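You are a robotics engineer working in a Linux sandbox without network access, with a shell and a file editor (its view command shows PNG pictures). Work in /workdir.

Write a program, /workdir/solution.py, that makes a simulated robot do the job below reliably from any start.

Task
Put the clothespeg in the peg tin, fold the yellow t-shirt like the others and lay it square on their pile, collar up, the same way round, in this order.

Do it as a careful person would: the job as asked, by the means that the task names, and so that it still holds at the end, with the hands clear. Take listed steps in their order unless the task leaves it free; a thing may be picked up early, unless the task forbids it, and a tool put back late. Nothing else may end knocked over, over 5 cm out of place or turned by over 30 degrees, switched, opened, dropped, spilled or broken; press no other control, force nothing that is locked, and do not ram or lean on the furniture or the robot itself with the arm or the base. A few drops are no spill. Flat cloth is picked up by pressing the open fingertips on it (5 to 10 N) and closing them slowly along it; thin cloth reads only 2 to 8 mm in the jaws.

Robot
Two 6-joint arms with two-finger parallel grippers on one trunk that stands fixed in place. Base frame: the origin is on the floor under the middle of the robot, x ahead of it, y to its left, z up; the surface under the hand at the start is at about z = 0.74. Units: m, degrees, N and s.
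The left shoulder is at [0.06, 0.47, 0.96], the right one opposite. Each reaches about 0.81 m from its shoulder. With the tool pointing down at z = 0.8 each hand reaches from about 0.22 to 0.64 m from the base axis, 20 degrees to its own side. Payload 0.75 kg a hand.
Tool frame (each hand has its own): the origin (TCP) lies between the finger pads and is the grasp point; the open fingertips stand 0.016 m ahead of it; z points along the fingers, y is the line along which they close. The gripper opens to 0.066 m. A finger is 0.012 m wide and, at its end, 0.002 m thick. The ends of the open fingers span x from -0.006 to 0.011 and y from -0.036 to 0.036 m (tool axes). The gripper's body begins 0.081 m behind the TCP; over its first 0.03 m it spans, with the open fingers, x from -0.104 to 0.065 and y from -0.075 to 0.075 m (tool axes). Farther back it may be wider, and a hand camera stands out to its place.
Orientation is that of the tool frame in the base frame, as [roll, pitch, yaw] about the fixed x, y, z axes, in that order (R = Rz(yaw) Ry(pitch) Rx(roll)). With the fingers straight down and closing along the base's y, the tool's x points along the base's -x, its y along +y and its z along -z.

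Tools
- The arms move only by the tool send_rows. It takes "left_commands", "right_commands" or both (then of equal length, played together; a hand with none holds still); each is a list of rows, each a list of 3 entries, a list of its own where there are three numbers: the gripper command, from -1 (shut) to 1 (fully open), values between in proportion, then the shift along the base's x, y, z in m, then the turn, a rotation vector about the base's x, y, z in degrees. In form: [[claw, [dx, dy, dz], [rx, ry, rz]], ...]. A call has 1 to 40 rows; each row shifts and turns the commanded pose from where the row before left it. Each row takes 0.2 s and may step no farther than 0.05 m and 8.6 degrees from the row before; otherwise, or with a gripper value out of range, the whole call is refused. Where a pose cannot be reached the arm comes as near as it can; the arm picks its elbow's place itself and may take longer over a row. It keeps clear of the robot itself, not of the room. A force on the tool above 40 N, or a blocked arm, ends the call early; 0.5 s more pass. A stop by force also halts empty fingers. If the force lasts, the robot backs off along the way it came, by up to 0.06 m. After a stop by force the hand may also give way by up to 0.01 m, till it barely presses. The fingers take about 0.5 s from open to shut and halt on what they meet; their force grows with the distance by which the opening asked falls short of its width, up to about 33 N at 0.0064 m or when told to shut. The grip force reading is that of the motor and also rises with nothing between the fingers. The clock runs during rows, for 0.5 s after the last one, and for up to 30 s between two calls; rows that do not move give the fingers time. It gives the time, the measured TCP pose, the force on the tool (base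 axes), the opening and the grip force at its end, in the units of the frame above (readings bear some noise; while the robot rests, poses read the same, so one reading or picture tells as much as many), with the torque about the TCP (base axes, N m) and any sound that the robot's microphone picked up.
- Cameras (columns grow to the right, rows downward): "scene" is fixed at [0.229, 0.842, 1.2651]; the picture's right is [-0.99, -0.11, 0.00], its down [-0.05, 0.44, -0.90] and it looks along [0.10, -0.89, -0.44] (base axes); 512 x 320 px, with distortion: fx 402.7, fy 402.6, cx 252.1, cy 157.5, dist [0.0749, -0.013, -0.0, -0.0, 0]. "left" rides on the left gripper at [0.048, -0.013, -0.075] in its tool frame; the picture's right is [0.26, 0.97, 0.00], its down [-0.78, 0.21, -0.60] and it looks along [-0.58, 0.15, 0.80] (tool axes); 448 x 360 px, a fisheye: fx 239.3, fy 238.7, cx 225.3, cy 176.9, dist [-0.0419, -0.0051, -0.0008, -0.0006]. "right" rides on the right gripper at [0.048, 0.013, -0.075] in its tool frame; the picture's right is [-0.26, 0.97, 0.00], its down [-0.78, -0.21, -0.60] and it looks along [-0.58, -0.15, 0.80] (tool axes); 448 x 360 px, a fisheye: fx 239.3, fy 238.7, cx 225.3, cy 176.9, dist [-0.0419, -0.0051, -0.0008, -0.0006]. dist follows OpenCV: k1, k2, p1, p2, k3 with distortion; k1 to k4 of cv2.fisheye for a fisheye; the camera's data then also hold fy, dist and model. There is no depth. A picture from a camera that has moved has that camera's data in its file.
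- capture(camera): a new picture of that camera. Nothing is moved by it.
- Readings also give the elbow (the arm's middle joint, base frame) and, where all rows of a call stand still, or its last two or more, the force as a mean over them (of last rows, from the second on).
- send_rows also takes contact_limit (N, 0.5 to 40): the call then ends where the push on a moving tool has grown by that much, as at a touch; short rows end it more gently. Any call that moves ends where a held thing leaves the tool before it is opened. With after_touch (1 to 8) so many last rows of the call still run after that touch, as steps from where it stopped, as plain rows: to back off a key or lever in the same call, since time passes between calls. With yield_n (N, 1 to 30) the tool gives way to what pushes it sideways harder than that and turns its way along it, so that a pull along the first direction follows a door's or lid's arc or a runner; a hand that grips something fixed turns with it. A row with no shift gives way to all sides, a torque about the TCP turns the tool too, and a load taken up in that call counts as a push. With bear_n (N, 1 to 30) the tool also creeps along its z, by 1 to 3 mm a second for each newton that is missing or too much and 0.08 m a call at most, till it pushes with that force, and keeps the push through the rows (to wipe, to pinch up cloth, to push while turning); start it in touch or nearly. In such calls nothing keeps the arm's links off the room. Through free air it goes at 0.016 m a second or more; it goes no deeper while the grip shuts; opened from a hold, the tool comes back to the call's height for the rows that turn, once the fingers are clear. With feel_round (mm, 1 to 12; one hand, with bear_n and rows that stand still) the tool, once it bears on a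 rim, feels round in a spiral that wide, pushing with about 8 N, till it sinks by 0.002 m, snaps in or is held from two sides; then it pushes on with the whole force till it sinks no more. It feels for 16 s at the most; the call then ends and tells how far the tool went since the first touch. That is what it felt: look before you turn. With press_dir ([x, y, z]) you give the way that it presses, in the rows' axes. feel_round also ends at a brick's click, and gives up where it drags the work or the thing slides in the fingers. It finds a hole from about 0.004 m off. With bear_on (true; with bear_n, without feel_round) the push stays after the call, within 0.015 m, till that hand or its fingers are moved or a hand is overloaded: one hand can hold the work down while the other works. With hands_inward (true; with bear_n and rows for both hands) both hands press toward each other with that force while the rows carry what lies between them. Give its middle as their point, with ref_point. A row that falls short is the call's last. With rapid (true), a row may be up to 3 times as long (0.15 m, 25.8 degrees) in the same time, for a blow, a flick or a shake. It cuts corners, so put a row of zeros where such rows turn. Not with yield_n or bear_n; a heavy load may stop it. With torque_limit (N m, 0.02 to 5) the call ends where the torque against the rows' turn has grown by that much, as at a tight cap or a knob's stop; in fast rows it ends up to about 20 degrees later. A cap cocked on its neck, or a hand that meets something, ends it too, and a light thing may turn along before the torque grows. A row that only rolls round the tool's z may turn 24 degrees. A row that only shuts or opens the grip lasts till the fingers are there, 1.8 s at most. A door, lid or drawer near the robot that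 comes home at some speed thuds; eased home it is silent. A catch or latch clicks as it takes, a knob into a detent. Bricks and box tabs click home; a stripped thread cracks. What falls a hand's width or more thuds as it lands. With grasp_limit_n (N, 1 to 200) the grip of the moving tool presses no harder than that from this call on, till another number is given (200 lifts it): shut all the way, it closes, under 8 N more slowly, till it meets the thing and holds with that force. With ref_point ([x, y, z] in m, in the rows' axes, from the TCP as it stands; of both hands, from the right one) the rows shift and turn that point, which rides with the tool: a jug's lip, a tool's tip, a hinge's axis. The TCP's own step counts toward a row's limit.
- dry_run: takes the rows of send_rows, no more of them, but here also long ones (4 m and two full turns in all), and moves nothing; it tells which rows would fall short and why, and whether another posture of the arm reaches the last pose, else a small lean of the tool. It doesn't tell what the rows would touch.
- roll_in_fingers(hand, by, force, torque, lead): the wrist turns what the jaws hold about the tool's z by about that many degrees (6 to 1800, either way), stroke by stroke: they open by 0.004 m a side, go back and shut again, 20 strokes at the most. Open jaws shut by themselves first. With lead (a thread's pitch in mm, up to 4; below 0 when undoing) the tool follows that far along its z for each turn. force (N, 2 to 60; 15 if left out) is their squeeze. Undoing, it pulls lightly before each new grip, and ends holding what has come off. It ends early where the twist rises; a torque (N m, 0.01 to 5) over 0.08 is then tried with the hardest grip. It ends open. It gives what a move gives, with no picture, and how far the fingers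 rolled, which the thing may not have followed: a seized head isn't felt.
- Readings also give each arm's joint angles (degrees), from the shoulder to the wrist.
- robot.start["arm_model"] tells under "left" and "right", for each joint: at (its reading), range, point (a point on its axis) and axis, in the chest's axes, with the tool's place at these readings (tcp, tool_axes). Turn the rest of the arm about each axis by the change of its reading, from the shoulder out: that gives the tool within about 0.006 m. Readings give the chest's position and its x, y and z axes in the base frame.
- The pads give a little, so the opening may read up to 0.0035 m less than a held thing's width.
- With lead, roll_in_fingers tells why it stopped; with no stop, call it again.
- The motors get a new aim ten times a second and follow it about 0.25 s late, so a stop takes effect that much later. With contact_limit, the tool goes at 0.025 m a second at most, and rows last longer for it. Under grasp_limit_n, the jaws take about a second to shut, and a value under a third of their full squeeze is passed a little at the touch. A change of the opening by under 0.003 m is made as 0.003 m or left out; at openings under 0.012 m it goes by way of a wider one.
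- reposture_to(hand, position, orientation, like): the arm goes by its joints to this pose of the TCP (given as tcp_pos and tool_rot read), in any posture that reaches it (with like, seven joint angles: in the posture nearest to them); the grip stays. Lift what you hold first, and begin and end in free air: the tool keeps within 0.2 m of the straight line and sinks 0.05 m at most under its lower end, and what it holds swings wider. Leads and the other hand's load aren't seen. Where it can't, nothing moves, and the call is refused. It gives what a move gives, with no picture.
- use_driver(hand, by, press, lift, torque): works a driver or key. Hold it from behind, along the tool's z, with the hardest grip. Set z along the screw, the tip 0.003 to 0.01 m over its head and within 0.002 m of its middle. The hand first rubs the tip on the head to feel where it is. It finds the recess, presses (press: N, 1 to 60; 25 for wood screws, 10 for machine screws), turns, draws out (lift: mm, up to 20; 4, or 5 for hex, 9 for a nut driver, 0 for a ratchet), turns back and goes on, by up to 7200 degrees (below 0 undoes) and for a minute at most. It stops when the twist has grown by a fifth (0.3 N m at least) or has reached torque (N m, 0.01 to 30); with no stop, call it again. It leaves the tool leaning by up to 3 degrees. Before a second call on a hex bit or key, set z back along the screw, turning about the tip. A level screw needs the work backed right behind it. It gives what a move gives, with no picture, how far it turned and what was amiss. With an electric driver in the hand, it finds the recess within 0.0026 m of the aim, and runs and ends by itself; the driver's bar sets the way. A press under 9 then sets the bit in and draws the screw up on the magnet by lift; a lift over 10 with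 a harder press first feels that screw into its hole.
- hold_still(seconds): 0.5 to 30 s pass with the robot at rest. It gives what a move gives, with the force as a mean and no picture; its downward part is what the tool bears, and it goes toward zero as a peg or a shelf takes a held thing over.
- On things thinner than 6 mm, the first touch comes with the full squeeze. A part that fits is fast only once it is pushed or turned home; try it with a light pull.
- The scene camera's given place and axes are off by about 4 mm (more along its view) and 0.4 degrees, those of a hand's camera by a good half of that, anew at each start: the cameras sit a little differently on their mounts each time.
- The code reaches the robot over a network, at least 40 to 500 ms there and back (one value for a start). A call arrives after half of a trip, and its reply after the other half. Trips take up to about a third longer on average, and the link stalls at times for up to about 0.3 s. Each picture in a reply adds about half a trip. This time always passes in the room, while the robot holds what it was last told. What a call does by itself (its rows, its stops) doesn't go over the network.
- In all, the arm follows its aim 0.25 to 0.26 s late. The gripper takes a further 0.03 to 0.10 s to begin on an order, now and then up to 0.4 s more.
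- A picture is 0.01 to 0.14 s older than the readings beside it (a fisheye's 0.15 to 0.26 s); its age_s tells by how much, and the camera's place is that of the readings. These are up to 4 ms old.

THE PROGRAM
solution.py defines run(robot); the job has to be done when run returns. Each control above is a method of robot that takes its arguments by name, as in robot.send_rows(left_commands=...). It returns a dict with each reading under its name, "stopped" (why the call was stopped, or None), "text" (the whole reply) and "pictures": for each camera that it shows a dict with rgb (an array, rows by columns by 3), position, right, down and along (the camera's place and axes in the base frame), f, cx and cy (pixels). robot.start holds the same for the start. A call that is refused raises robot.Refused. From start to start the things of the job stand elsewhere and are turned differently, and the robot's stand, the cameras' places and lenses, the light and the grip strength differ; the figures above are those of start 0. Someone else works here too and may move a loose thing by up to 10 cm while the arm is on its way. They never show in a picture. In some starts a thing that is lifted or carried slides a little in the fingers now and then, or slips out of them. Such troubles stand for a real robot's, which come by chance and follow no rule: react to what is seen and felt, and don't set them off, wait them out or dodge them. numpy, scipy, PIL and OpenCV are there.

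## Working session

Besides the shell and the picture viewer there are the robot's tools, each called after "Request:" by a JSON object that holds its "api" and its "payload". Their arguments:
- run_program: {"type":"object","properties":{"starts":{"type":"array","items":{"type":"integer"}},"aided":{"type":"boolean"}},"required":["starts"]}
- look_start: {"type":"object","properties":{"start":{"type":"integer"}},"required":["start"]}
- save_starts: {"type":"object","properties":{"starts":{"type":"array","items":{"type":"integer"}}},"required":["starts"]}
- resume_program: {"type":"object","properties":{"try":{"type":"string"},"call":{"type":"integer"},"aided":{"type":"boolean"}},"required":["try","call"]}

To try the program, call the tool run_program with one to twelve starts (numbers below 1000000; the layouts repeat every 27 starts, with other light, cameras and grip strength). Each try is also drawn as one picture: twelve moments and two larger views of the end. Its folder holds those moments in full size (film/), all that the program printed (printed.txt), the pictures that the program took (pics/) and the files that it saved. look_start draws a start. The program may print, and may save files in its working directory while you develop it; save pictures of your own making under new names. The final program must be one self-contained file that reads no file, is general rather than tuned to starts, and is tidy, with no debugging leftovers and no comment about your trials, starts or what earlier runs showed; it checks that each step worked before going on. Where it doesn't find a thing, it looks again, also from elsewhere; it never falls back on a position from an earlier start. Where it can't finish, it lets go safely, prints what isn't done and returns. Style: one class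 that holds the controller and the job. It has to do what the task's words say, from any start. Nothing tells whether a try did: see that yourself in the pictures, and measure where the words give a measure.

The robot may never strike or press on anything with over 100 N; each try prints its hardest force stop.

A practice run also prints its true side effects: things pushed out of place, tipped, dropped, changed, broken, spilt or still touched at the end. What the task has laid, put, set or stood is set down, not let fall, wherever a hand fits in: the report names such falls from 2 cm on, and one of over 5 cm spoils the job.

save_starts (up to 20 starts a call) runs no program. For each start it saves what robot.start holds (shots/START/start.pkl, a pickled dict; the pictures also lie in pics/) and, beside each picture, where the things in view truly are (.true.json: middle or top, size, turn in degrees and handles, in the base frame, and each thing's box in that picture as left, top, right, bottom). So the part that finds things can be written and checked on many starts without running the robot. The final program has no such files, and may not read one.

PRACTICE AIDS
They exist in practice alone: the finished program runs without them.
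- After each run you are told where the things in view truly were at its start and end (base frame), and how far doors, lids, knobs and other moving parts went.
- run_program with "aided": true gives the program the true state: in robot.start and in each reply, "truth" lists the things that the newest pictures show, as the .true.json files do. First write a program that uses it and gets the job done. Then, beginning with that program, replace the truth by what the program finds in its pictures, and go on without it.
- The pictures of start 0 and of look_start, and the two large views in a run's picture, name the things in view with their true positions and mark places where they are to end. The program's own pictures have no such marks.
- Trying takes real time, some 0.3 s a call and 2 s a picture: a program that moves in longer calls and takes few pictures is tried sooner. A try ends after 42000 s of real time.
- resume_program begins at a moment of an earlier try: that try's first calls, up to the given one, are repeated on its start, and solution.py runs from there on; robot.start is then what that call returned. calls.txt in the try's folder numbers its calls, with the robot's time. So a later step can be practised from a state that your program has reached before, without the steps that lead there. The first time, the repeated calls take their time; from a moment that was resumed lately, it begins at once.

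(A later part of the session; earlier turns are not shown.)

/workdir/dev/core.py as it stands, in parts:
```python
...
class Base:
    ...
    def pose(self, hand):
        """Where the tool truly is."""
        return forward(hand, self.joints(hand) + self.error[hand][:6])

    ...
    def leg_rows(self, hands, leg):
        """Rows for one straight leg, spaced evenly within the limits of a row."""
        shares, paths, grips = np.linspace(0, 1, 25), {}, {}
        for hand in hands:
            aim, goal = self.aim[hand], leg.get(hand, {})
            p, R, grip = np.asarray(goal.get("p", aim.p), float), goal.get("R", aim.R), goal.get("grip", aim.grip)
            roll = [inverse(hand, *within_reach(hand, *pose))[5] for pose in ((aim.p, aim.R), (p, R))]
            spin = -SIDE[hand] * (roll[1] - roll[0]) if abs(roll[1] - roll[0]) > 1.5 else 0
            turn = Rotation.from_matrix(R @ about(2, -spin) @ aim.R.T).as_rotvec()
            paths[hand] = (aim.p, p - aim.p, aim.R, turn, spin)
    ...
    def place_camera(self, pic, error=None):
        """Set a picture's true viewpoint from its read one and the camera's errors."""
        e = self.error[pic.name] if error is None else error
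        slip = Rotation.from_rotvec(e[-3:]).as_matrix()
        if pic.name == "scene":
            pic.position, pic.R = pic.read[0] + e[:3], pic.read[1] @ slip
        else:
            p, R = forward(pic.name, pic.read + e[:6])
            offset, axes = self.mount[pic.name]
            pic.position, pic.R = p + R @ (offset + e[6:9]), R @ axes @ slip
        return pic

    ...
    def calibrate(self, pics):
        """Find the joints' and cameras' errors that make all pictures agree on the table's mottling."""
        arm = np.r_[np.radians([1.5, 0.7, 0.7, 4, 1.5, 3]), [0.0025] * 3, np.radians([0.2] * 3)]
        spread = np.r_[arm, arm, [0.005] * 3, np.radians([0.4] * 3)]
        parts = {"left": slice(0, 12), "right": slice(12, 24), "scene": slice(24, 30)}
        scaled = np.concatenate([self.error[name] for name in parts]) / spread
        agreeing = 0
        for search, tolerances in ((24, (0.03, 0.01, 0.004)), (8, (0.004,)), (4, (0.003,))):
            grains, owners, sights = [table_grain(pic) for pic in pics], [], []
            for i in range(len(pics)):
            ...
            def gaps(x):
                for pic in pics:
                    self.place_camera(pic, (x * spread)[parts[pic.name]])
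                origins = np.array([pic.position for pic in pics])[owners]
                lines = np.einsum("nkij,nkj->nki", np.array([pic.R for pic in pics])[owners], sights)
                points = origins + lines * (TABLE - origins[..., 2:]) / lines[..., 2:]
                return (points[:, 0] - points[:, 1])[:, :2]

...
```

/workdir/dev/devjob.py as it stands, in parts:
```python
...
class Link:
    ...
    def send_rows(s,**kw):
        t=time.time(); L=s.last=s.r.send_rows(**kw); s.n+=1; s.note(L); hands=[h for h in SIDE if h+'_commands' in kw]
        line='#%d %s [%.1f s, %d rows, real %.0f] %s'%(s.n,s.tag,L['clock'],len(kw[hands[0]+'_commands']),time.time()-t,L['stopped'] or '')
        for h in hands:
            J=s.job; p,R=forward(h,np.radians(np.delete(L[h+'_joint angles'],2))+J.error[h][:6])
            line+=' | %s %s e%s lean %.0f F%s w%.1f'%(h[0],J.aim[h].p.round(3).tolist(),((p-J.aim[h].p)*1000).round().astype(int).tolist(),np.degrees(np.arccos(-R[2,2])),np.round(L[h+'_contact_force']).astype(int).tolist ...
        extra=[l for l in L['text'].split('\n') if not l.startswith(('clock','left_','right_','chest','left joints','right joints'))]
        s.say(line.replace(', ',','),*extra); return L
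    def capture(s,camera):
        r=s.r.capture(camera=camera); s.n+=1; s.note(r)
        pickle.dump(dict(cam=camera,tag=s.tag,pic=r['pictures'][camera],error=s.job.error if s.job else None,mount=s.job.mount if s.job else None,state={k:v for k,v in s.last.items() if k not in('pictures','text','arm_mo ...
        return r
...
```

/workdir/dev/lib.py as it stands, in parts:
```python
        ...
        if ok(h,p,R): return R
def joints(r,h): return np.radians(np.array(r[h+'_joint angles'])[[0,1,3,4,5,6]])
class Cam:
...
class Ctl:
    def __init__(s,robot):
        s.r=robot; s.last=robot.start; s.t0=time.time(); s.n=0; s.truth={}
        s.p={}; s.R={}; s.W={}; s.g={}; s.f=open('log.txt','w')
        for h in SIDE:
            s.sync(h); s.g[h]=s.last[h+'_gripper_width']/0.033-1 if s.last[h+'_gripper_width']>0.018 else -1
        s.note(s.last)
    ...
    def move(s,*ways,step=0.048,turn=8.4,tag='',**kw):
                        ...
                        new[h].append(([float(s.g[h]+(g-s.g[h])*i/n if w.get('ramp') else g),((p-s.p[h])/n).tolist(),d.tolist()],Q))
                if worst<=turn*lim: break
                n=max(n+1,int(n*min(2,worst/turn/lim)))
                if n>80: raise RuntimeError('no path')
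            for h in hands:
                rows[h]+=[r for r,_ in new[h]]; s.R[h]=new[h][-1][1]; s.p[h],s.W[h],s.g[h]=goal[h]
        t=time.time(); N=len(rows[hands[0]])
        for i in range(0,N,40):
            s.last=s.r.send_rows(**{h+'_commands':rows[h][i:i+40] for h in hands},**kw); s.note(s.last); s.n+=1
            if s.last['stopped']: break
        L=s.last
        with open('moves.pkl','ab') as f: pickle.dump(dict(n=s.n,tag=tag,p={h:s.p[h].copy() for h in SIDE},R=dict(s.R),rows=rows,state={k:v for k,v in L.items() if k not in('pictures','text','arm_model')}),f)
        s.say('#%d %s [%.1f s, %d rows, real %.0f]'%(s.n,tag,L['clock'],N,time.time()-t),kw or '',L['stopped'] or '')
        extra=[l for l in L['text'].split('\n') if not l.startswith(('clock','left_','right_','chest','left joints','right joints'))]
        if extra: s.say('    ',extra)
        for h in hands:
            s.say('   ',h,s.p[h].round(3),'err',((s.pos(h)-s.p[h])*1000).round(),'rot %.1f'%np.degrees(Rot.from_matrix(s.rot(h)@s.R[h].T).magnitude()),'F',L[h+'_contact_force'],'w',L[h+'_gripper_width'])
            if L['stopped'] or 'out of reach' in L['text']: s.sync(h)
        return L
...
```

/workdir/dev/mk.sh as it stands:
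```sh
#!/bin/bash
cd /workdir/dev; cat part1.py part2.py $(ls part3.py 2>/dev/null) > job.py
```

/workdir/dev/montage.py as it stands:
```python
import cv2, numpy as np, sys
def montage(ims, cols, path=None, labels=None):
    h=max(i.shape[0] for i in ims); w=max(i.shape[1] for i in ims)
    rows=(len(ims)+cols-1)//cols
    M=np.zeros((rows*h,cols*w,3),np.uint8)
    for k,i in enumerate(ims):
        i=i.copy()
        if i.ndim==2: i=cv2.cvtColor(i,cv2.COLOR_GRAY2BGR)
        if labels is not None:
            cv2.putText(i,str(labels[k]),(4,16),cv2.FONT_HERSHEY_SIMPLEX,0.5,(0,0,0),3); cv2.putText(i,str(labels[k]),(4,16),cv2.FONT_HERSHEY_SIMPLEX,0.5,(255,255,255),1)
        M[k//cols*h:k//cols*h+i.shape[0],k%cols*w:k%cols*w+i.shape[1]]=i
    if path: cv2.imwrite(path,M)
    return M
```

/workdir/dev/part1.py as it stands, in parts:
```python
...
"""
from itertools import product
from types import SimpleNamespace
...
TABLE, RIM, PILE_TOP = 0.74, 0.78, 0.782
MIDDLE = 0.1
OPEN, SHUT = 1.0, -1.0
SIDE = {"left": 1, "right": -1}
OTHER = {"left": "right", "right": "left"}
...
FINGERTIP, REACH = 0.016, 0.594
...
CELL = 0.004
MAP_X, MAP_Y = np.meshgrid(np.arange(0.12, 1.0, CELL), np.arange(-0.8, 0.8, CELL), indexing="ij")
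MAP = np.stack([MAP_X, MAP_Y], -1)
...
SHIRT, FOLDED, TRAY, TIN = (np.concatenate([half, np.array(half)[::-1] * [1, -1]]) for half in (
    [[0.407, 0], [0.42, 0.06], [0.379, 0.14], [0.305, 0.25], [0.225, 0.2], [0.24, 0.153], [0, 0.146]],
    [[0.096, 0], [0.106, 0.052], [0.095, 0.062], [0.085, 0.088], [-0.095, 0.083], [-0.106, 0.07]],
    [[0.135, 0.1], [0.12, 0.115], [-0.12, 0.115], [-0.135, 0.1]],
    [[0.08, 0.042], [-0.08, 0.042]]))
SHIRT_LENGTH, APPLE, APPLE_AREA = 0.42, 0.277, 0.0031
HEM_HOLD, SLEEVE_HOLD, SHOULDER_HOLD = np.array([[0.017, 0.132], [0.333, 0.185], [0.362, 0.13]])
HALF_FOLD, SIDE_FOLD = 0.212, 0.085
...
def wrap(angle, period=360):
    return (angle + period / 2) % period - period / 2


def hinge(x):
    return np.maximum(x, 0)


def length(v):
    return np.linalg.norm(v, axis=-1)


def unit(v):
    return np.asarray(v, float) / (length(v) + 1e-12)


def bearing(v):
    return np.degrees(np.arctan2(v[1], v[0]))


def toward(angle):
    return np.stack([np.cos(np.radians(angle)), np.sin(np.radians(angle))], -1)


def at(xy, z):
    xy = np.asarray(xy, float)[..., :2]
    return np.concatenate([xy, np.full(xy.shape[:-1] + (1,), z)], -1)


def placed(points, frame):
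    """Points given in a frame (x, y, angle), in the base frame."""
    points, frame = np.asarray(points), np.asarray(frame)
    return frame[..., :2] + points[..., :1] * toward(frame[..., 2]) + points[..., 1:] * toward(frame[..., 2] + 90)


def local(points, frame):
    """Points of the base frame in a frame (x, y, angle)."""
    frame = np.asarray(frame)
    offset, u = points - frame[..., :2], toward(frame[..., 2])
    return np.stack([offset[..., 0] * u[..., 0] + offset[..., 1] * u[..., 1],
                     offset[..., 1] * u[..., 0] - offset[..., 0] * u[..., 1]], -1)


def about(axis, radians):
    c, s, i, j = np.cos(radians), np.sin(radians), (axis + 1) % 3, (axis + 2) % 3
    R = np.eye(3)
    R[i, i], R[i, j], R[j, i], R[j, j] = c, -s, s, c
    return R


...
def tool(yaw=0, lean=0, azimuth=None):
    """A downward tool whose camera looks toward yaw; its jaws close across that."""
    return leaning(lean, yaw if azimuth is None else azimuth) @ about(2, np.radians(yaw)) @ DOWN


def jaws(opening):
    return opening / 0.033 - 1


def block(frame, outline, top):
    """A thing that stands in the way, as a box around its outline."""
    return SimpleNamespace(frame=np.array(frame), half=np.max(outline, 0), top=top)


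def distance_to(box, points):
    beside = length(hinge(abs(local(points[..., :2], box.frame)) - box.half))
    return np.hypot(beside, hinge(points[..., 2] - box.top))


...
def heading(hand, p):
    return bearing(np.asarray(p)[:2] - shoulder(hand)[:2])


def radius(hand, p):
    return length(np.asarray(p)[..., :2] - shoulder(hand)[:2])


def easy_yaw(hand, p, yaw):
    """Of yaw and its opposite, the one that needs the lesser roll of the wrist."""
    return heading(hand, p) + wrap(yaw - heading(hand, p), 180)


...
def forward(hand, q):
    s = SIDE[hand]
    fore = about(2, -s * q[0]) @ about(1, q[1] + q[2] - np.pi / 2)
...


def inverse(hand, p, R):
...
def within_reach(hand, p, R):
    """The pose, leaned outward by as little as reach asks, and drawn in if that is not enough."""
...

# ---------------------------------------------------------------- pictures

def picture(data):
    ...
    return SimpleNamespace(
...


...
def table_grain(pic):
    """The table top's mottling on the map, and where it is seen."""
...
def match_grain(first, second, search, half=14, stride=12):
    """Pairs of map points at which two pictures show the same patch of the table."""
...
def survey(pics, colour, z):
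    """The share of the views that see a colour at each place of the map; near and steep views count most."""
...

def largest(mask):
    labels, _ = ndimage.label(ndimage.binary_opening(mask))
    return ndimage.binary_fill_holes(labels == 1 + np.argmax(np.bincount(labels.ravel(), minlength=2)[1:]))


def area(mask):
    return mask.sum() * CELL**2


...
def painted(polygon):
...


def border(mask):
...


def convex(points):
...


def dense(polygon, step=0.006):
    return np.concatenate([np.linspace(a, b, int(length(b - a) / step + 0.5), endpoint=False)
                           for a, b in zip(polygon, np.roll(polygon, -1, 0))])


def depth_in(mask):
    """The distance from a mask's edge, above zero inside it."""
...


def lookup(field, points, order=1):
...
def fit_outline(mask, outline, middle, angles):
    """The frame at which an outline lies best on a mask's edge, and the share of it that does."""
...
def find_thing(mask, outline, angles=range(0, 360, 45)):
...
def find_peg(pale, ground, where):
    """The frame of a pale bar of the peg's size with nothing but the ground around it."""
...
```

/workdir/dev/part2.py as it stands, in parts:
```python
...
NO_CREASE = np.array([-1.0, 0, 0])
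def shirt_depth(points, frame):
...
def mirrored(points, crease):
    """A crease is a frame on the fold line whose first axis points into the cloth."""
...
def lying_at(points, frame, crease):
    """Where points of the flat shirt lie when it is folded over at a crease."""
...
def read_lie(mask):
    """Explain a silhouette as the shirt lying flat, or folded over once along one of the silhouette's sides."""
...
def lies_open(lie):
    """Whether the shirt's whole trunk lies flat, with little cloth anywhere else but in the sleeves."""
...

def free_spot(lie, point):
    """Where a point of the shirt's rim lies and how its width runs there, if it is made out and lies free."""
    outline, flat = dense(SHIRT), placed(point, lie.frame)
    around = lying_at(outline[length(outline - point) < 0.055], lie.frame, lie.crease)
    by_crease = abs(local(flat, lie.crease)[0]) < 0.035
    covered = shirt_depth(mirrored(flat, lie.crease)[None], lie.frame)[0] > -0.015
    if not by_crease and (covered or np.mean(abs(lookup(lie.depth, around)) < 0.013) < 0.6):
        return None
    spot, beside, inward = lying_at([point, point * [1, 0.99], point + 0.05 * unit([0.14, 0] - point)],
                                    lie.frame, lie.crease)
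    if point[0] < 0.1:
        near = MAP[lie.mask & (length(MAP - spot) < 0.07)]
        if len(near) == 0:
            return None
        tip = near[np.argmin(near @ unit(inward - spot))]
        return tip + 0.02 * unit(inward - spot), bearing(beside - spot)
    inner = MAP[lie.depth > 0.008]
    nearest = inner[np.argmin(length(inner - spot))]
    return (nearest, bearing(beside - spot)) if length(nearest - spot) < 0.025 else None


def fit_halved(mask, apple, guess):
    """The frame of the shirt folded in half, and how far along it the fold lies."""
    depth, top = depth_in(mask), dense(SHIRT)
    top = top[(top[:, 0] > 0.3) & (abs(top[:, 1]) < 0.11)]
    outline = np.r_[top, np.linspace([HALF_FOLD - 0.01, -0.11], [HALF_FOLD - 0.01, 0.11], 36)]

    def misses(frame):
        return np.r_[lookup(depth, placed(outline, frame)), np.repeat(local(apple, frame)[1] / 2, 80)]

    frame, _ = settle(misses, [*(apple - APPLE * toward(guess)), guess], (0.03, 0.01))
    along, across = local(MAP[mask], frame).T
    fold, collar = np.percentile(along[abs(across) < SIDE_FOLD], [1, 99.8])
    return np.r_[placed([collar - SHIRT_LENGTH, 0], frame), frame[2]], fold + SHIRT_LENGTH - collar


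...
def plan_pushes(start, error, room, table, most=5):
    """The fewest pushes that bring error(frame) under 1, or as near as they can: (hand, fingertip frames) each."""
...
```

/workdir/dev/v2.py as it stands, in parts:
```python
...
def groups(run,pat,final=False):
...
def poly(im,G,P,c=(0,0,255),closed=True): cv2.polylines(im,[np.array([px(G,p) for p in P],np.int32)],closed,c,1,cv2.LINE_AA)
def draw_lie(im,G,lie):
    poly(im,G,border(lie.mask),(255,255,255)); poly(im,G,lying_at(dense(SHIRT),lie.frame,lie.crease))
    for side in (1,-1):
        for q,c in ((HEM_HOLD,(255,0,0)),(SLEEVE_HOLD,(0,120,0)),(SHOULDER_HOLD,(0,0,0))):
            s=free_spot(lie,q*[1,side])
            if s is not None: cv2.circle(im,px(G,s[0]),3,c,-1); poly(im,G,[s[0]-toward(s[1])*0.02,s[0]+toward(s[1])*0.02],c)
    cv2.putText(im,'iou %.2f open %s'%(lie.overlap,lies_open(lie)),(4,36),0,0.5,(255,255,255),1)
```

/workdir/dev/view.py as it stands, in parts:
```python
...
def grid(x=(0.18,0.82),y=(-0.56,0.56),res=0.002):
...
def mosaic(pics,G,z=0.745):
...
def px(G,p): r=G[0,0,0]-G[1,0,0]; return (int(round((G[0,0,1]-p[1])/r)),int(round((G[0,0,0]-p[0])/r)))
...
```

View /workdir/dev/out/m.png

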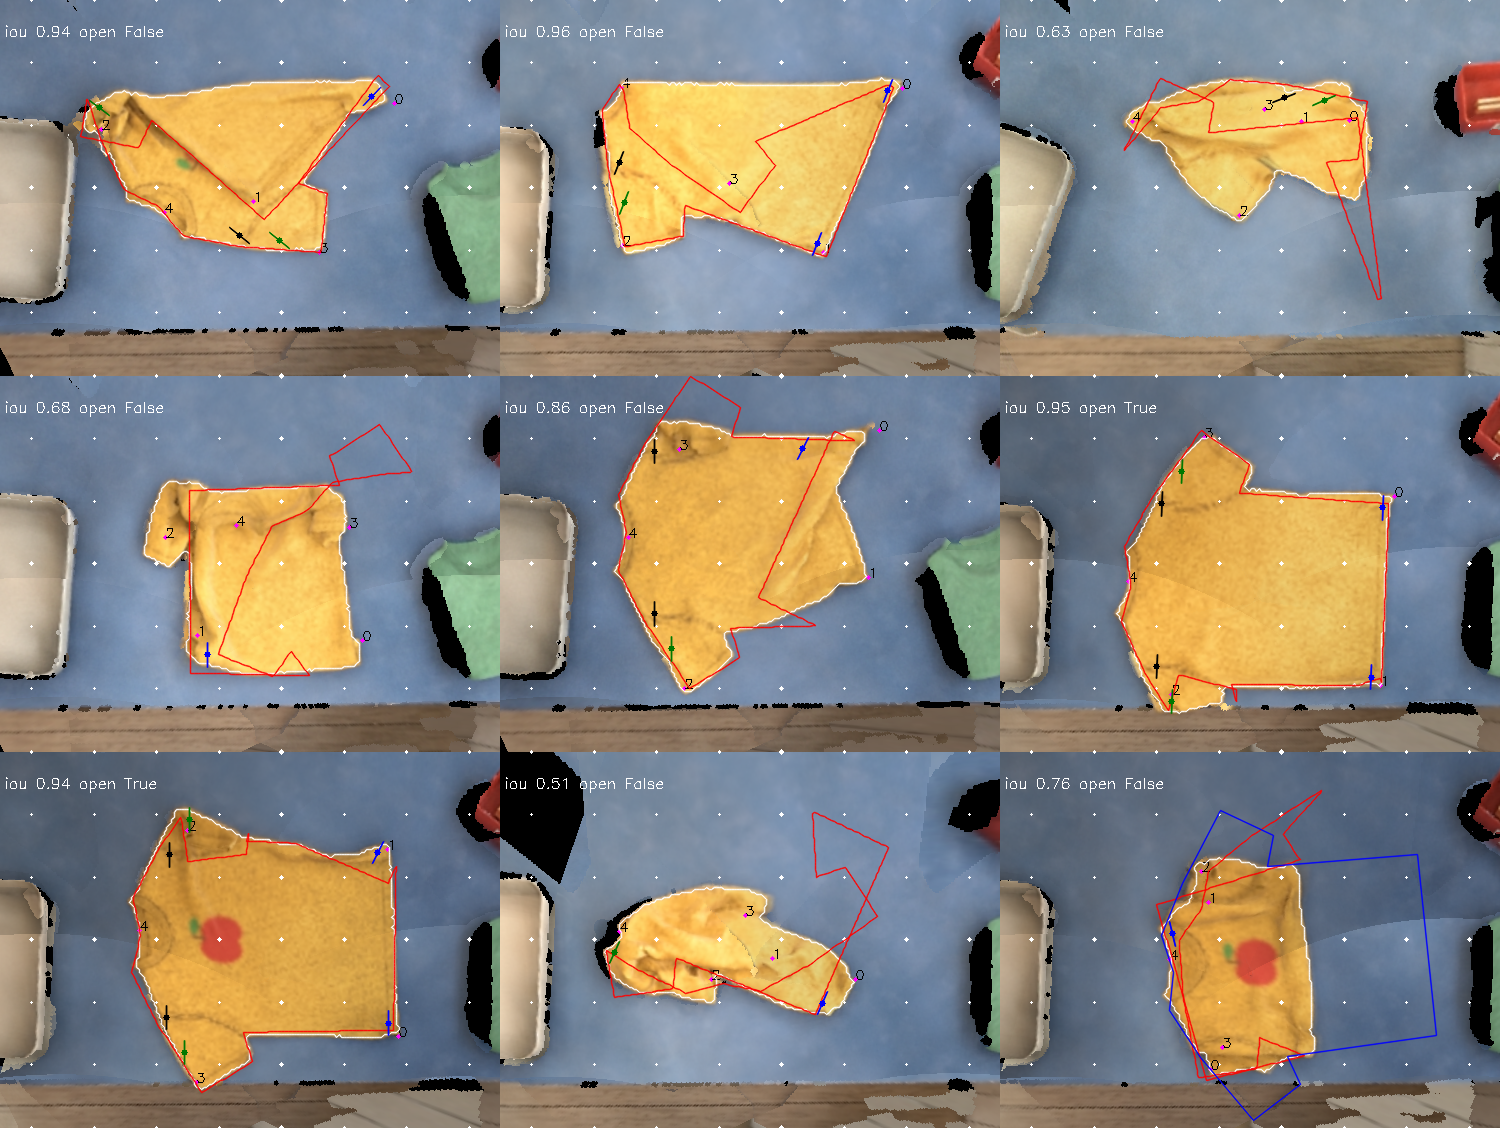

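```bash
cd /workdir; python3 - <<'E'
s=open('dev/part2.py').read()
a=s.index("def free_spot("); b=s.index("def fit_halved(")
s=s[:a]+'''def free_spot(lie, point):
    """Where a point near the shirt's rim lies, how the shirt's width runs there, and how doubtful that is."""
    outline, flat, crease, doubt = dense(SHIRT), placed(point, lie.frame), lie.crease, 0
    around = lying_at(outline[length(outline - point) < 0.055], lie.frame, crease)
    covered = shirt_depth(mirrored(flat, crease)[None], lie.frame)[0] > -0.015
    if abs(local(flat, crease)[0]) > 0.035 and (covered or np.mean(abs(lookup(lie.depth, around)) < 0.013) < 0.6):
        crease, doubt = NO_CREASE, 2.5
    spot, beside, inward = lying_at([point, point * [1, 0.99], point + 0.05 * unit([0.14, 0] - point)],
                                    lie.frame, crease)
    inner = MAP[lie.depth > 0.008]
    nearest = inner[np.argmin(length(inner - spot))]
    if point[0] < 0.1:
        near = MAP[lie.mask & (length(MAP - nearest) < 0.06)]
        tip = near[np.argmin(near @ unit(inward - spot))]
        nearest = tip + 0.02 * unit(inward - spot)
    if length(nearest - spot) < (0.09 if point[0] < 0.1 else 0.025):
        return SimpleNamespace(p=nearest, across=bearing(beside - spot), doubt=doubt)
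    return None


'''+s[b:]
open('dev/part2.py','w').write(s)
s=open('dev/v2.py').read()
s=s.replace("cv2.circle(im,px(G,s[0]),3,c,-1); poly(im,G,[s[0]-toward(s[1])*0.02,s[0]+toward(s[1])*0.02],c)","cv2.circle(im,px(G,s.p),4,c,1 if s.doubt else -1); poly(im,G,[s.p-toward(s.across)*0.02,s.p+toward(s.across)*0.02],c)")
open('dev/v2.py','w').write(s)
E
cat > dev/part3.py <<'E'


# ---------------------------------------------------------------- the job

class Folder:
    """Drives both arms through the job. A step that goes wrong raises RuntimeError and is made good by its caller."""

    def __init__(self, robot):
        self.robot, self.state = robot, robot.start
        self.error = {"left": np.zeros(12), "right": np.zeros(12), "scene": np.zeros(6)}
        self.mount, self.command, self.aim, self.yaw = {}, {}, {}, {}
        self.things, self.homes, self.table, self.turns = {}, {}, None, None
        for hand in SIDE:
            p, R = forward(hand, self.joints(hand))
            pic = picture(robot.start["pictures"][hand])
            self.mount[hand] = (R.T @ (pic.position - p), R.T @ pic.R)
            self.aim[hand] = SimpleNamespace(grip=OPEN)
            self.resync(hand)

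    @staticmethod
    def expect(condition, trouble):
        if not condition:
            raise RuntimeError(trouble)

    # ------------------------------------------------------------ moving

    def joints(self, hand):
        return np.radians(np.delete(self.state[hand + "_joint angles"], 2))

    def pose(self, hand):
        """Where the tool truly is."""
        return forward(hand, self.joints(hand) + self.error[hand][:6])

    def tip(self, hand):
        p, R = self.pose(hand)
        return p + R[:, 2] * FINGERTIP

    def width(self, hand):
        return self.state[hand + "_gripper_width"]

    def holds(self, hand):
        return self.aim[hand].grip == SHUT and self.width(hand) > 0.0008

    def resync(self, hand):
        self.command[hand] = forward(hand, self.joints(hand))
        self.aim[hand].p, self.aim[hand].R = self.pose(hand)

    def leg_rows(self, hands, leg):
        """Rows for one straight leg, spaced evenly within the limits of a row."""
        shares, step, paths, grips = np.linspace(0, 1, 13), leg.get("step", 0.047), {}, {}
        for hand in hands:
            aim, goal = self.aim[hand], leg.get(hand, {})
            p, R, grip = np.asarray(goal.get("p", aim.p), float), goal.get("R", aim.R), goal.get("grip", aim.grip)
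            roll = [inverse(hand, *within_reach(hand, *pose))[5] for pose in ((aim.p, aim.R), (p, R))]
            spin = -SIDE[hand] * (roll[1] - roll[0]) if abs(roll[1] - roll[0]) > 1.5 else 0
            turn = Rotation.from_matrix(R @ about(2, -spin) @ aim.R.T).as_rotvec()
            paths[hand] = (aim.p, p - aim.p, aim.R, turn, spin)
            grips[hand] = (aim.grip if leg.get("gently") else grip, grip)
            aim.p, aim.R, aim.grip = p, R, grip

        def commanded(hand, share):
            p, shift, R, turn, spin = paths[hand]
            R = Rotation.from_rotvec(turn * share).as_matrix() @ R @ about(2, spin * share)
            return forward(hand, inverse(hand, *within_reach(hand, p + shift * share, R)) - self.error[hand][:6])

        def steps(hand, shares):
            poses = [self.command[hand]] + [commanded(hand, share) for share in shares[1:]]
            turns = Rotation.from_matrix([b[1] @ a[1].T for a, b in zip(poses, poses[1:])]).as_rotvec(degrees=True)
            return np.diff([p for p, _ in poses], axis=0), turns, poses[-1]

        loads = [np.maximum(length(shifts) / step, length(turns) / 8.2)
                 for shifts, turns, _ in (steps(hand, shares) for hand in hands)]
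        effort = np.r_[0, np.cumsum(np.max(loads, 0) + 1e-6)]
        count = max(leg.get("rows", 1), int(np.ceil(effort[-1] - 0.01)))
        moves = {hand: steps(hand, np.interp(np.linspace(0, effort[-1], count + 1), effort, shares)) for hand in hands}
        rows = {hand: [] for hand in hands}
        for i in range(count):
            parts = 1 + int(max(max(length(shifts[i]) / (step + 0.0029), length(turns[i]) / 8.55)
                                for shifts, turns, _ in moves.values()))
            for hand, (shifts, turns, self.command[hand]) in moves.items():
                grip = np.interp(i + 1, [0, count], grips[hand])
                rows[hand] += [[float(grip), (shifts[i] / parts).tolist(), (turns[i] / parts).tolist()]] * parts
        return rows

    def move(self, *legs):
        """Play legs of the form {hand: {p, R, grip}, step, rows, gently}."""
        hands = [hand for hand in SIDE if any(hand in leg for leg in legs)]
        parts = [self.leg_rows(hands, leg) for leg in legs]
        rows = {hand: [row for part in parts for row in part[hand]] for hand in hands}
        for first in range(0, len(rows[hands[0]]), 40):
            self.state = self.robot.send_rows(**{hand + "_commands": rows[hand][first:first + 40] for hand in hands})
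            if self.state["stopped"] or "out of reach" in self.state["text"]:
                for hand in hands:
                    self.resync(hand)
                raise RuntimeError(f"a move ended early ({self.state['stopped'] or 'out of reach'})")

    def raised(self, hands, by, **more):
        return {hand: dict(p=self.aim[hand].p + [0, 0, by], **more) for hand in hands}

    @staticmethod
    def parked(*hands):
        return {hand: dict(p=[0.34, 0.42 * SIDE[hand], 1.04], R=tool(-25 * SIDE[hand]), grip=OPEN) for hand in hands}

    def let_go(self, hands, opening=0.035):
        self.move({hand: dict(grip=jaws(opening)) for hand in hands}, self.raised(hands, 0.08))

    def unwind(self):
        """Bring back a wrist that has swung over into its other posture."""
        for hand in SIDE:
            q = np.degrees(self.joints(hand))
            if q[4] < 0 or abs(q[3]) > 130:
                p, R = self.tip(hand) * [0, 1, 0] / 2 + [0.38, 0.2 * SIDE[hand], 1.05], tool(-25 * SIDE[hand])
                self.state = self.robot.reposture_to(
                    hand=hand, position=p.tolist(), orientation=Rotation.from_matrix(R).as_euler("xyz", True).tolist(),
                    like=np.insert(np.degrees(inverse(hand, p, R)), 2, 0).tolist())
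                self.resync(hand)

    def stance(self, tips, yaws, give=(20, 25, 5), **more):
        return stance(tips, yaws, self.things.values(), give, **more)

    def pinch(self, spots, yaws, opening, z=TABLE, press=0.008):
        """Press the open fingertips on the cloth, close them along it and lift it a little."""
        plan = self.stance({hand: at(spot, z) for hand, spot in spots.items()}, yaws)
        self.expect(plan.fault < 0.006, "the cloth is out of reach")
        self.yaw.update({hand: yaws[hand] + twist for hand, twist in zip(spots, plan.turns[::3])})
        goals, self.turns = {hand: pose["p"] for hand, pose in plan.poses.items()}, None

        def above(height, **more):
            return {hand: dict(p=goal + [0, 0, height], **more) for hand, goal in goals.items()}

        self.move({hand: dict(pose, p=pose["p"] + [0, 0, 0.11], grip=jaws(opening))
                   for hand, pose in plan.poses.items()}, above(0.045))
        for hand, goal in goals.items():
            miss = np.clip(self.pose(hand)[0] - goal, -0.015, 0.015)[:2] + 0.003 * toward(heading(hand, goal))
            goals[hand] = goal - at(miss, 0)
        self.move(above(0.002), above(0.002 - press), dict(above(-0.001 - press, grip=SHUT), rows=3, gently=True))
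        self.expect(all(map(self.holds, spots)), "a pinch came up empty")
        self.move(above(0.037))
        self.expect(all(map(self.holds, spots)), "a pinch came up empty")

    def carry(self, *way, turn=0, step=0.047):
        """Take what both hands hold through pairs of fingertip places, turning the hands on the way."""
        legs = []
        for tips in way:
            self.yaw = {hand: self.yaw[hand] + turn / len(way) for hand in SIDE}
            yaws = {hand: heading(hand, tips[hand]) + np.clip(self.yaw[hand] - heading(hand, tips[hand]), -150, 150)
                    for hand in SIDE}
            plan = self.stance({hand: tips[hand] for hand in SIDE}, yaws, (25, 25, 20), seed=self.turns)
            legs.append(dict(plan.poses, step=step))
            self.turns = plan.turns
        self.move(*legs)
        self.expect(all(map(self.holds, SIDE)), "the shirt slipped")

    def hoist(self, goal):
        """Lift what both hands hold and swing it round to a pair of places, never wider than it was picked up."""
        start = {hand: self.tip(hand) + [0, 0, 0.07] for hand in SIDE}
        (first, first_line), (last, last_line) = (((t["left"] + t["right"]) / 2, t["left"] - t["right"])
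                                                  for t in (start, goal))
        turn, way = wrap(bearing(last_line) - bearing(first_line)), [start]
        for share in np.linspace(0, 1, 2 + int(abs(turn) / 25))[1:]:
            span = length(first_line[:2]) + share * (length(last_line[:2]) - length(first_line[:2]))
            line = at(span * toward(bearing(first_line) + share * turn), share * last_line[2])
            way.append({hand: first + share * (last - first) + SIDE[hand] * line / 2 for hand in SIDE})
        self.carry(*way, turn=turn)

    def tauten(self, tips, most):
        """Draw the hands apart from these places till the cloth holds them back; give the span to keep."""
        middle, line = (tips["left"] + tips["right"]) / 2, tips["left"] - tips["right"]
        span = length(line)
        while True:
            reached = length(self.tip("left") - self.tip("right"))
            if span - reached > 0.016 or span > most:
                return reached + 0.013
            span += 0.022
            self.carry({hand: middle + SIDE[hand] * unit(line) * span / 2 for hand in SIDE})

    # ------------------------------------------------------------ seeing

    def place_camera(self, pic, error=None):
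        """Set a picture's true viewpoint from its read one and the camera's errors."""
        e = self.error[pic.name] if error is None else error
        slip = Rotation.from_rotvec(e[-3:]).as_matrix()
        if pic.name == "scene":
            pic.position, pic.R = pic.read[0] + e[:3], pic.read[1] @ slip
        else:
            p, R = forward(pic.name, pic.read + e[:6])
            offset, axes = self.mount[pic.name]
            pic.position, pic.R = p + R @ (offset + e[6:9]), R @ axes @ slip
        return pic

    def adopt(self, name, data):
        pic = picture(data)
        pic.name, pic.read = name, (pic.position, pic.R)
        if name != "scene":
            offset, axes = self.mount[name]
            R = pic.R @ axes.T
            pic.read = inverse(name, pic.position - R @ offset, R)
        return self.place_camera(pic)

    def shoot(self, name):
        return self.adopt(name, self.robot.capture(camera=name)["pictures"][name])

    def tour(self, stops, middle=0):
        """Pictures by both hands from mirrored stops (place, yaw, lean), and one of the scene."""
        pics = []
        for (x, y, z), yaw, lean in stops:
            self.move({hand: dict(p=[x, middle + y * k, z], R=tool(yaw * k, lean), grip=OPEN) for hand, k in SIDE.items()})
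            pics += [self.shoot(hand) for hand in SIDE]
        return pics + [self.shoot("scene")]

    def look_round(self, shift=0):
        return self.tour([((0.36, 0.2 + shift, 1.08), -20, -15), ((0.46, 0.3 + shift, 1.02), -110, 10),
                          ((0.5, 0.36 + shift, 1.1), 10, 10), ((0.42, 0.18 + shift, 1.0), 50, -20),
                          ((0.33, 0.25 + shift, 1.12), -45, 10)])

    def look_down(self):
        return self.tour([((0.37, 0.17, 1.12), -25, 0), ((0.5, 0.19, 1.08), -30, 10)], MIDDLE - 0.03)

    def look_at(self, hand, xy):
        pics = []
        for swing, back in ((-15, 0.05), (15, 0.11)):
            yaw, back = heading(hand, xy) + swing, max(back, radius(hand, xy) + back - 0.56)
            self.move({hand: dict(p=at(xy[:2] - toward(yaw) * back, 1.06), R=tool(yaw), grip=OPEN)})
            pics.append(self.shoot(hand))
        return pics

    def calibrate(self, pics):
        """Find the joints' and cameras' errors that make all pictures agree on the table's mottling."""
        arm = np.r_[np.radians([1.5, 0.7, 0.7, 4, 1.5, 3]), [0.0025] * 3, np.radians([0.2] * 3)]
        spread = np.r_[arm, arm, [0.005] * 3, np.radians([0.4] * 3)]
        parts = {"left": slice(0, 12), "right": slice(12, 24), "scene": slice(24, 30)}
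        scaled = np.zeros(30)

        def gaps(x):
            for pic in pics:
                self.place_camera(pic, (x * spread)[parts[pic.name]])
            origins = np.array([pic.position for pic in pics])[owners]
            lines = np.einsum("nkij,nkj->nki", np.array([pic.R for pic in pics])[owners], sights)
            points = origins + lines * (TABLE - origins[..., 2:]) / lines[..., 2:]
            return (points[:, 0] - points[:, 1])[:, :2]

        for search, tolerances in ((24, (0.03, 0.01, 0.004)), (8, (0.004,)), (4, (0.003,))):
            grains, owners, sights = [table_grain(pic) for pic in pics], [], []
            for i, j in combinations(range(len(pics)), 2):
                for pair in match_grain(grains[j], grains[i], search):
                    owners.append((j, i))
                    sights.append([(at(xy, TABLE) - pics[k].position) @ pics[k].R for xy, k in zip(pair, (j, i))])
            if len(owners) < 30:
                return False
            owners, sights = np.array(owners), np.array(sights)
            for tolerance in np.repeat(tolerances, 2):
                weight = 1 / np.hypot(tolerance, length(gaps(scaled)))[:, None] / np.sqrt(1 + len(owners) / 200)
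                scaled = least_squares(lambda x: np.r_[(gaps(x) * weight).ravel(), x], scaled, max_nfev=4).x
            agreeing = np.mean(length(gaps(scaled)) < 0.005)
        if agreeing > 0.6:
            self.error = {name: (scaled * spread)[part] for name, part in parts.items()}
            for hand, aim in self.aim.items():
                aim.p, aim.R = forward(hand, inverse(hand, *self.command[hand]) + self.error[hand][:6])
        return agreeing > 0.6

    def shirt_in(self, pics, z=TABLE + 0.006):
        return largest((survey(pics, "yellow", z) > 0.5) & (self.table > -0.07) & (MAP_X < 0.84))

    def tray_in(self, pics, middle, angles):
        frame, share = fit_outline(largest(survey(pics, "table", RIM - 0.003) < 0.5, middle), TRAY, middle, angles)
        return frame if share > 0.4 and length(frame[:2] - middle) < 0.09 else None

    def tin_in(self, pics):
        return find_thing(hull_of(largest((survey(pics, "red", RIM) > 0.5) & (MAP_X < 0.83) & (MAP_Y < 0))), TIN)

    def pile_in(self, pics, angles=range(0, 360, 45)):
        cloth = np.maximum(survey(pics, "green", PILE_TOP - 0.005), survey(pics, "yellow", PILE_TOP + 0.015) * self.loaded)
        return find_thing((cloth > 0.5) & (self.table > -0.04), FOLDED, angles)

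    def peg_in(self, pics):
        """The peg's place and yaw and the level that it lies on, unless it is in the tin or out of sight."""
        outside = (self.table > 0) & (MAP_X < 0.82) & (distance_to(self.things["tin"], at(MAP, TABLE)) > 0)
        for ground, level in (("table", TABLE), ("green", PILE_TOP)):
            peg = find_peg(survey(pics, "pale", level + 0.01), survey(pics, ground, level + 0.01), outside)
            if peg is not None:
                return np.r_[peg, level]
        return None

    def take_stock(self):
        """Calibrate the arms, and find the table, the tin, the pile and the tray."""
        pics = [self.adopt(name, data) for name, data in self.robot.start["pictures"].items()]
        for shift in (0, 0.05, -0.02):
            pics = [self.place_camera(pic) for pic in pics[-11:] + self.look_round(shift)]
            if not self.calibrate(pics):
                continue
            self.table = depth_in(hull_of(largest(survey(pics, "table", TABLE) > 0.6)))
            heap = self.shirt_in(pics, RIM)
            found = {"tin": (self.tin_in(pics), TIN, RIM + 0.005), "pile": (self.pile_in(pics), FOLDED, PILE_TOP),
                     "tray": (self.tray_in(pics, MAP[heap].mean(0), range(0, 180, 30)) if heap.any() else None, TRAY, RIM)}
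            if all(frame is not None for frame, _, _ in found.values()):
                self.things = {name: block(*thing) for name, thing in found.items()}
                return pics
        raise RuntimeError("the tin, the pile and the tray with the shirt were not all found")

    # ------------------------------------------------------------ the peg

    def grasp_peg(self, hand, peg, lean):
        """Hover over the peg, follow it if it has moved, and take it; give its yaw in the hand."""
        for _ in range(4):
            yaw = easy_yaw(hand, peg, peg[2])
            p, R = within_reach(hand, at(peg, peg[3] + 0.018), tool(yaw, lean))
            self.move({hand: dict(p=p - R[:, 2] * 0.12, R=R, grip=OPEN), **self.parked(OTHER[hand])})
            seen = self.peg_in([self.shoot(hand)])
            self.expect(seen is not None and radius(hand, seen) < 0.66, "the peg is no longer where it was")
            shift, turn, peg = length(seen[:2] - peg[:2]), abs(wrap(seen[2] - peg[2], 180)), seen
            if shift < 0.015 and turn < 15:
                break
        p = at(peg, p[2])
        self.move({hand: dict(p=p + [0, 0, 0.04], grip=jaws(0.048))})
        self.move({hand: dict(p=p - np.clip(self.pose(hand)[0] - p, -0.012, 0.012) * [1, 1, 0]), "step": 0.025},
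                  {hand: dict(grip=SHUT), "rows": 2})
        self.expect(0.008 < self.width(hand) < 0.024, "the grasp missed the peg")

    def deliver_peg(self, hand, p, R):
        """Carry the peg to a place and set it down."""
        clear = max(0.845, self.aim[hand].p[2] + 0.04)
        self.move({hand: dict(p=at(self.aim[hand].p, clear))}, {hand: dict(p=at(p, clear + 0.02), R=R)},
                  {hand: dict(p=p + [0, 0, 0.065])})
        self.expect(self.width(hand) > 0.008, "the peg slipped")
        self.move({hand: dict(p=p - np.clip(self.pose(hand)[0] - p, -0.015, 0.015) * [1, 1, 0]), "step": 0.025})
        self.expect(self.width(hand) > 0.008, "the peg slipped")
        self.let_go([hand], 0.03)

    def stow_peg(self, pics):
        """The right hand serves the tin; the left one first brings over a peg that lies too far off for it."""
        tin, delivered = self.things["tin"], False
        for attempt in range(10):
            try:
                close = self.look_at("right", tin.frame)
                frame, peg = self.tin_in(close), self.peg_in(pics)
                tin.frame = tin.frame if frame is None else frame
                inside = (abs(local(MAP, tin.frame)) < [0.068, 0.027]).all(-1)
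                if peg is None and (delivered or area(inside & (survey(close, "pale", TABLE + 0.014) > 0.5)) > 0.0005):
                    return
                self.expect(peg is not None, "the peg is not in sight")
                if radius("right", peg) > 0.61 and radius("left", peg) < radius("right", peg):
                    self.grasp_peg("left", peg, 0)
                    self.deliver_peg("left", np.array([0.36, -0.02, TABLE + 0.019]), tool(-20))
                else:
                    p = at(tin.frame, TABLE + 0.024)
                    R = within_reach("right", p, tool(easy_yaw("right", p, tin.frame[2])))[1]
                    self.grasp_peg("right", peg, np.clip(np.degrees(np.arcsin(-R[2, 0])), -25, 25))
                    self.deliver_peg("right", p + at(R[:2, 2] * 0.012, 0.008 * abs(R[2, 1])), R)
                    delivered = True
                pics = self.look_down()
            except RuntimeError as trouble:
                print("Peg:", trouble)
                self.let_go(SIDE, 0.04)
                pics = self.look_round(0.02 * (attempt % 3))
        raise RuntimeError("the peg could not be brought into the tin")

    # ------------------------------------------------------------ the tray and the pile

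    def shift_tray(self, goal):
        """Slide the tray by its right rim."""
        tray = self.things["tray"]
        for _ in range(5):
            self.move(self.parked("right"))
            frame = self.tray_in(self.look_at("left", tray.frame), tray.frame[:2], tray.frame[2] + np.array([-15, 15]))
            tray.frame = tray.frame if frame is None else frame
            if length(tray.frame[:2] - goal[:2]) < 0.02 and abs(wrap(tray.frame[2] - goal[2])) < 10:
                return
            rim = min((tray.half - 0.003) * [[1, 0], [-1, 0], [0, 1], [0, -1]], key=lambda p: placed(p, tray.frame)[1])
            start, end = placed(rim, tray.frame), placed(rim, goal)
            yaw = easy_yaw("left", start, tray.frame[2] + bearing(rim) + 90)
            try:
                self.move({"left": dict(p=at(start, 0.88), R=tool(yaw), grip=jaws(0.04))})
                self.move({"left": dict(p=at(start, RIM - 0.006))}, {"left": dict(grip=SHUT), "rows": 2})
                self.expect(self.holds("left"), "the grasp missed the rim")
                self.move({"left": dict(p=at(end, RIM - 0.003), R=tool(yaw + wrap(goal[2] - tray.frame[2])))})
            except RuntimeError as trouble:
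                print("Tray:", trouble)
            if self.holds("left"):
                tray.frame = np.r_[self.tip("left")[:2] - (end - goal[:2]), goal[2]]
            self.let_go(["left"], 0.04)
        raise RuntimeError("the tray could not be moved")

    def find_pile(self, near):
        pile, pics = self.things["pile"], []
        for shift in ([0, 0], [0.03, -0.06], [-0.03, 0.06]):
            pics += self.look_at("right", near[:2] + shift)
            frame = self.pile_in(pics, near[2] + np.array([-20, 0, 20]))
            if frame is not None:
                pile.frame = frame
                return pics
        raise RuntimeError("the pile is not in sight")

    def push(self, hand, path):
        """Push along (x, y, way) with both fingertips, leaning so that only they touch."""
        flip = easy_yaw(hand, path.mean(0), path[:, 2].mean()) - path[:, 2].mean()
        lean = 20 * np.cos(np.radians(flip))

        def pose(x, y, way, back=-0.003, z=TABLE + 0.01):
            tips = {hand: at([x, y] - back * toward(way), z)}
            return stance(tips, {hand: way + flip}, [self.things["tin"]], (3, 20, 4), lean).poses

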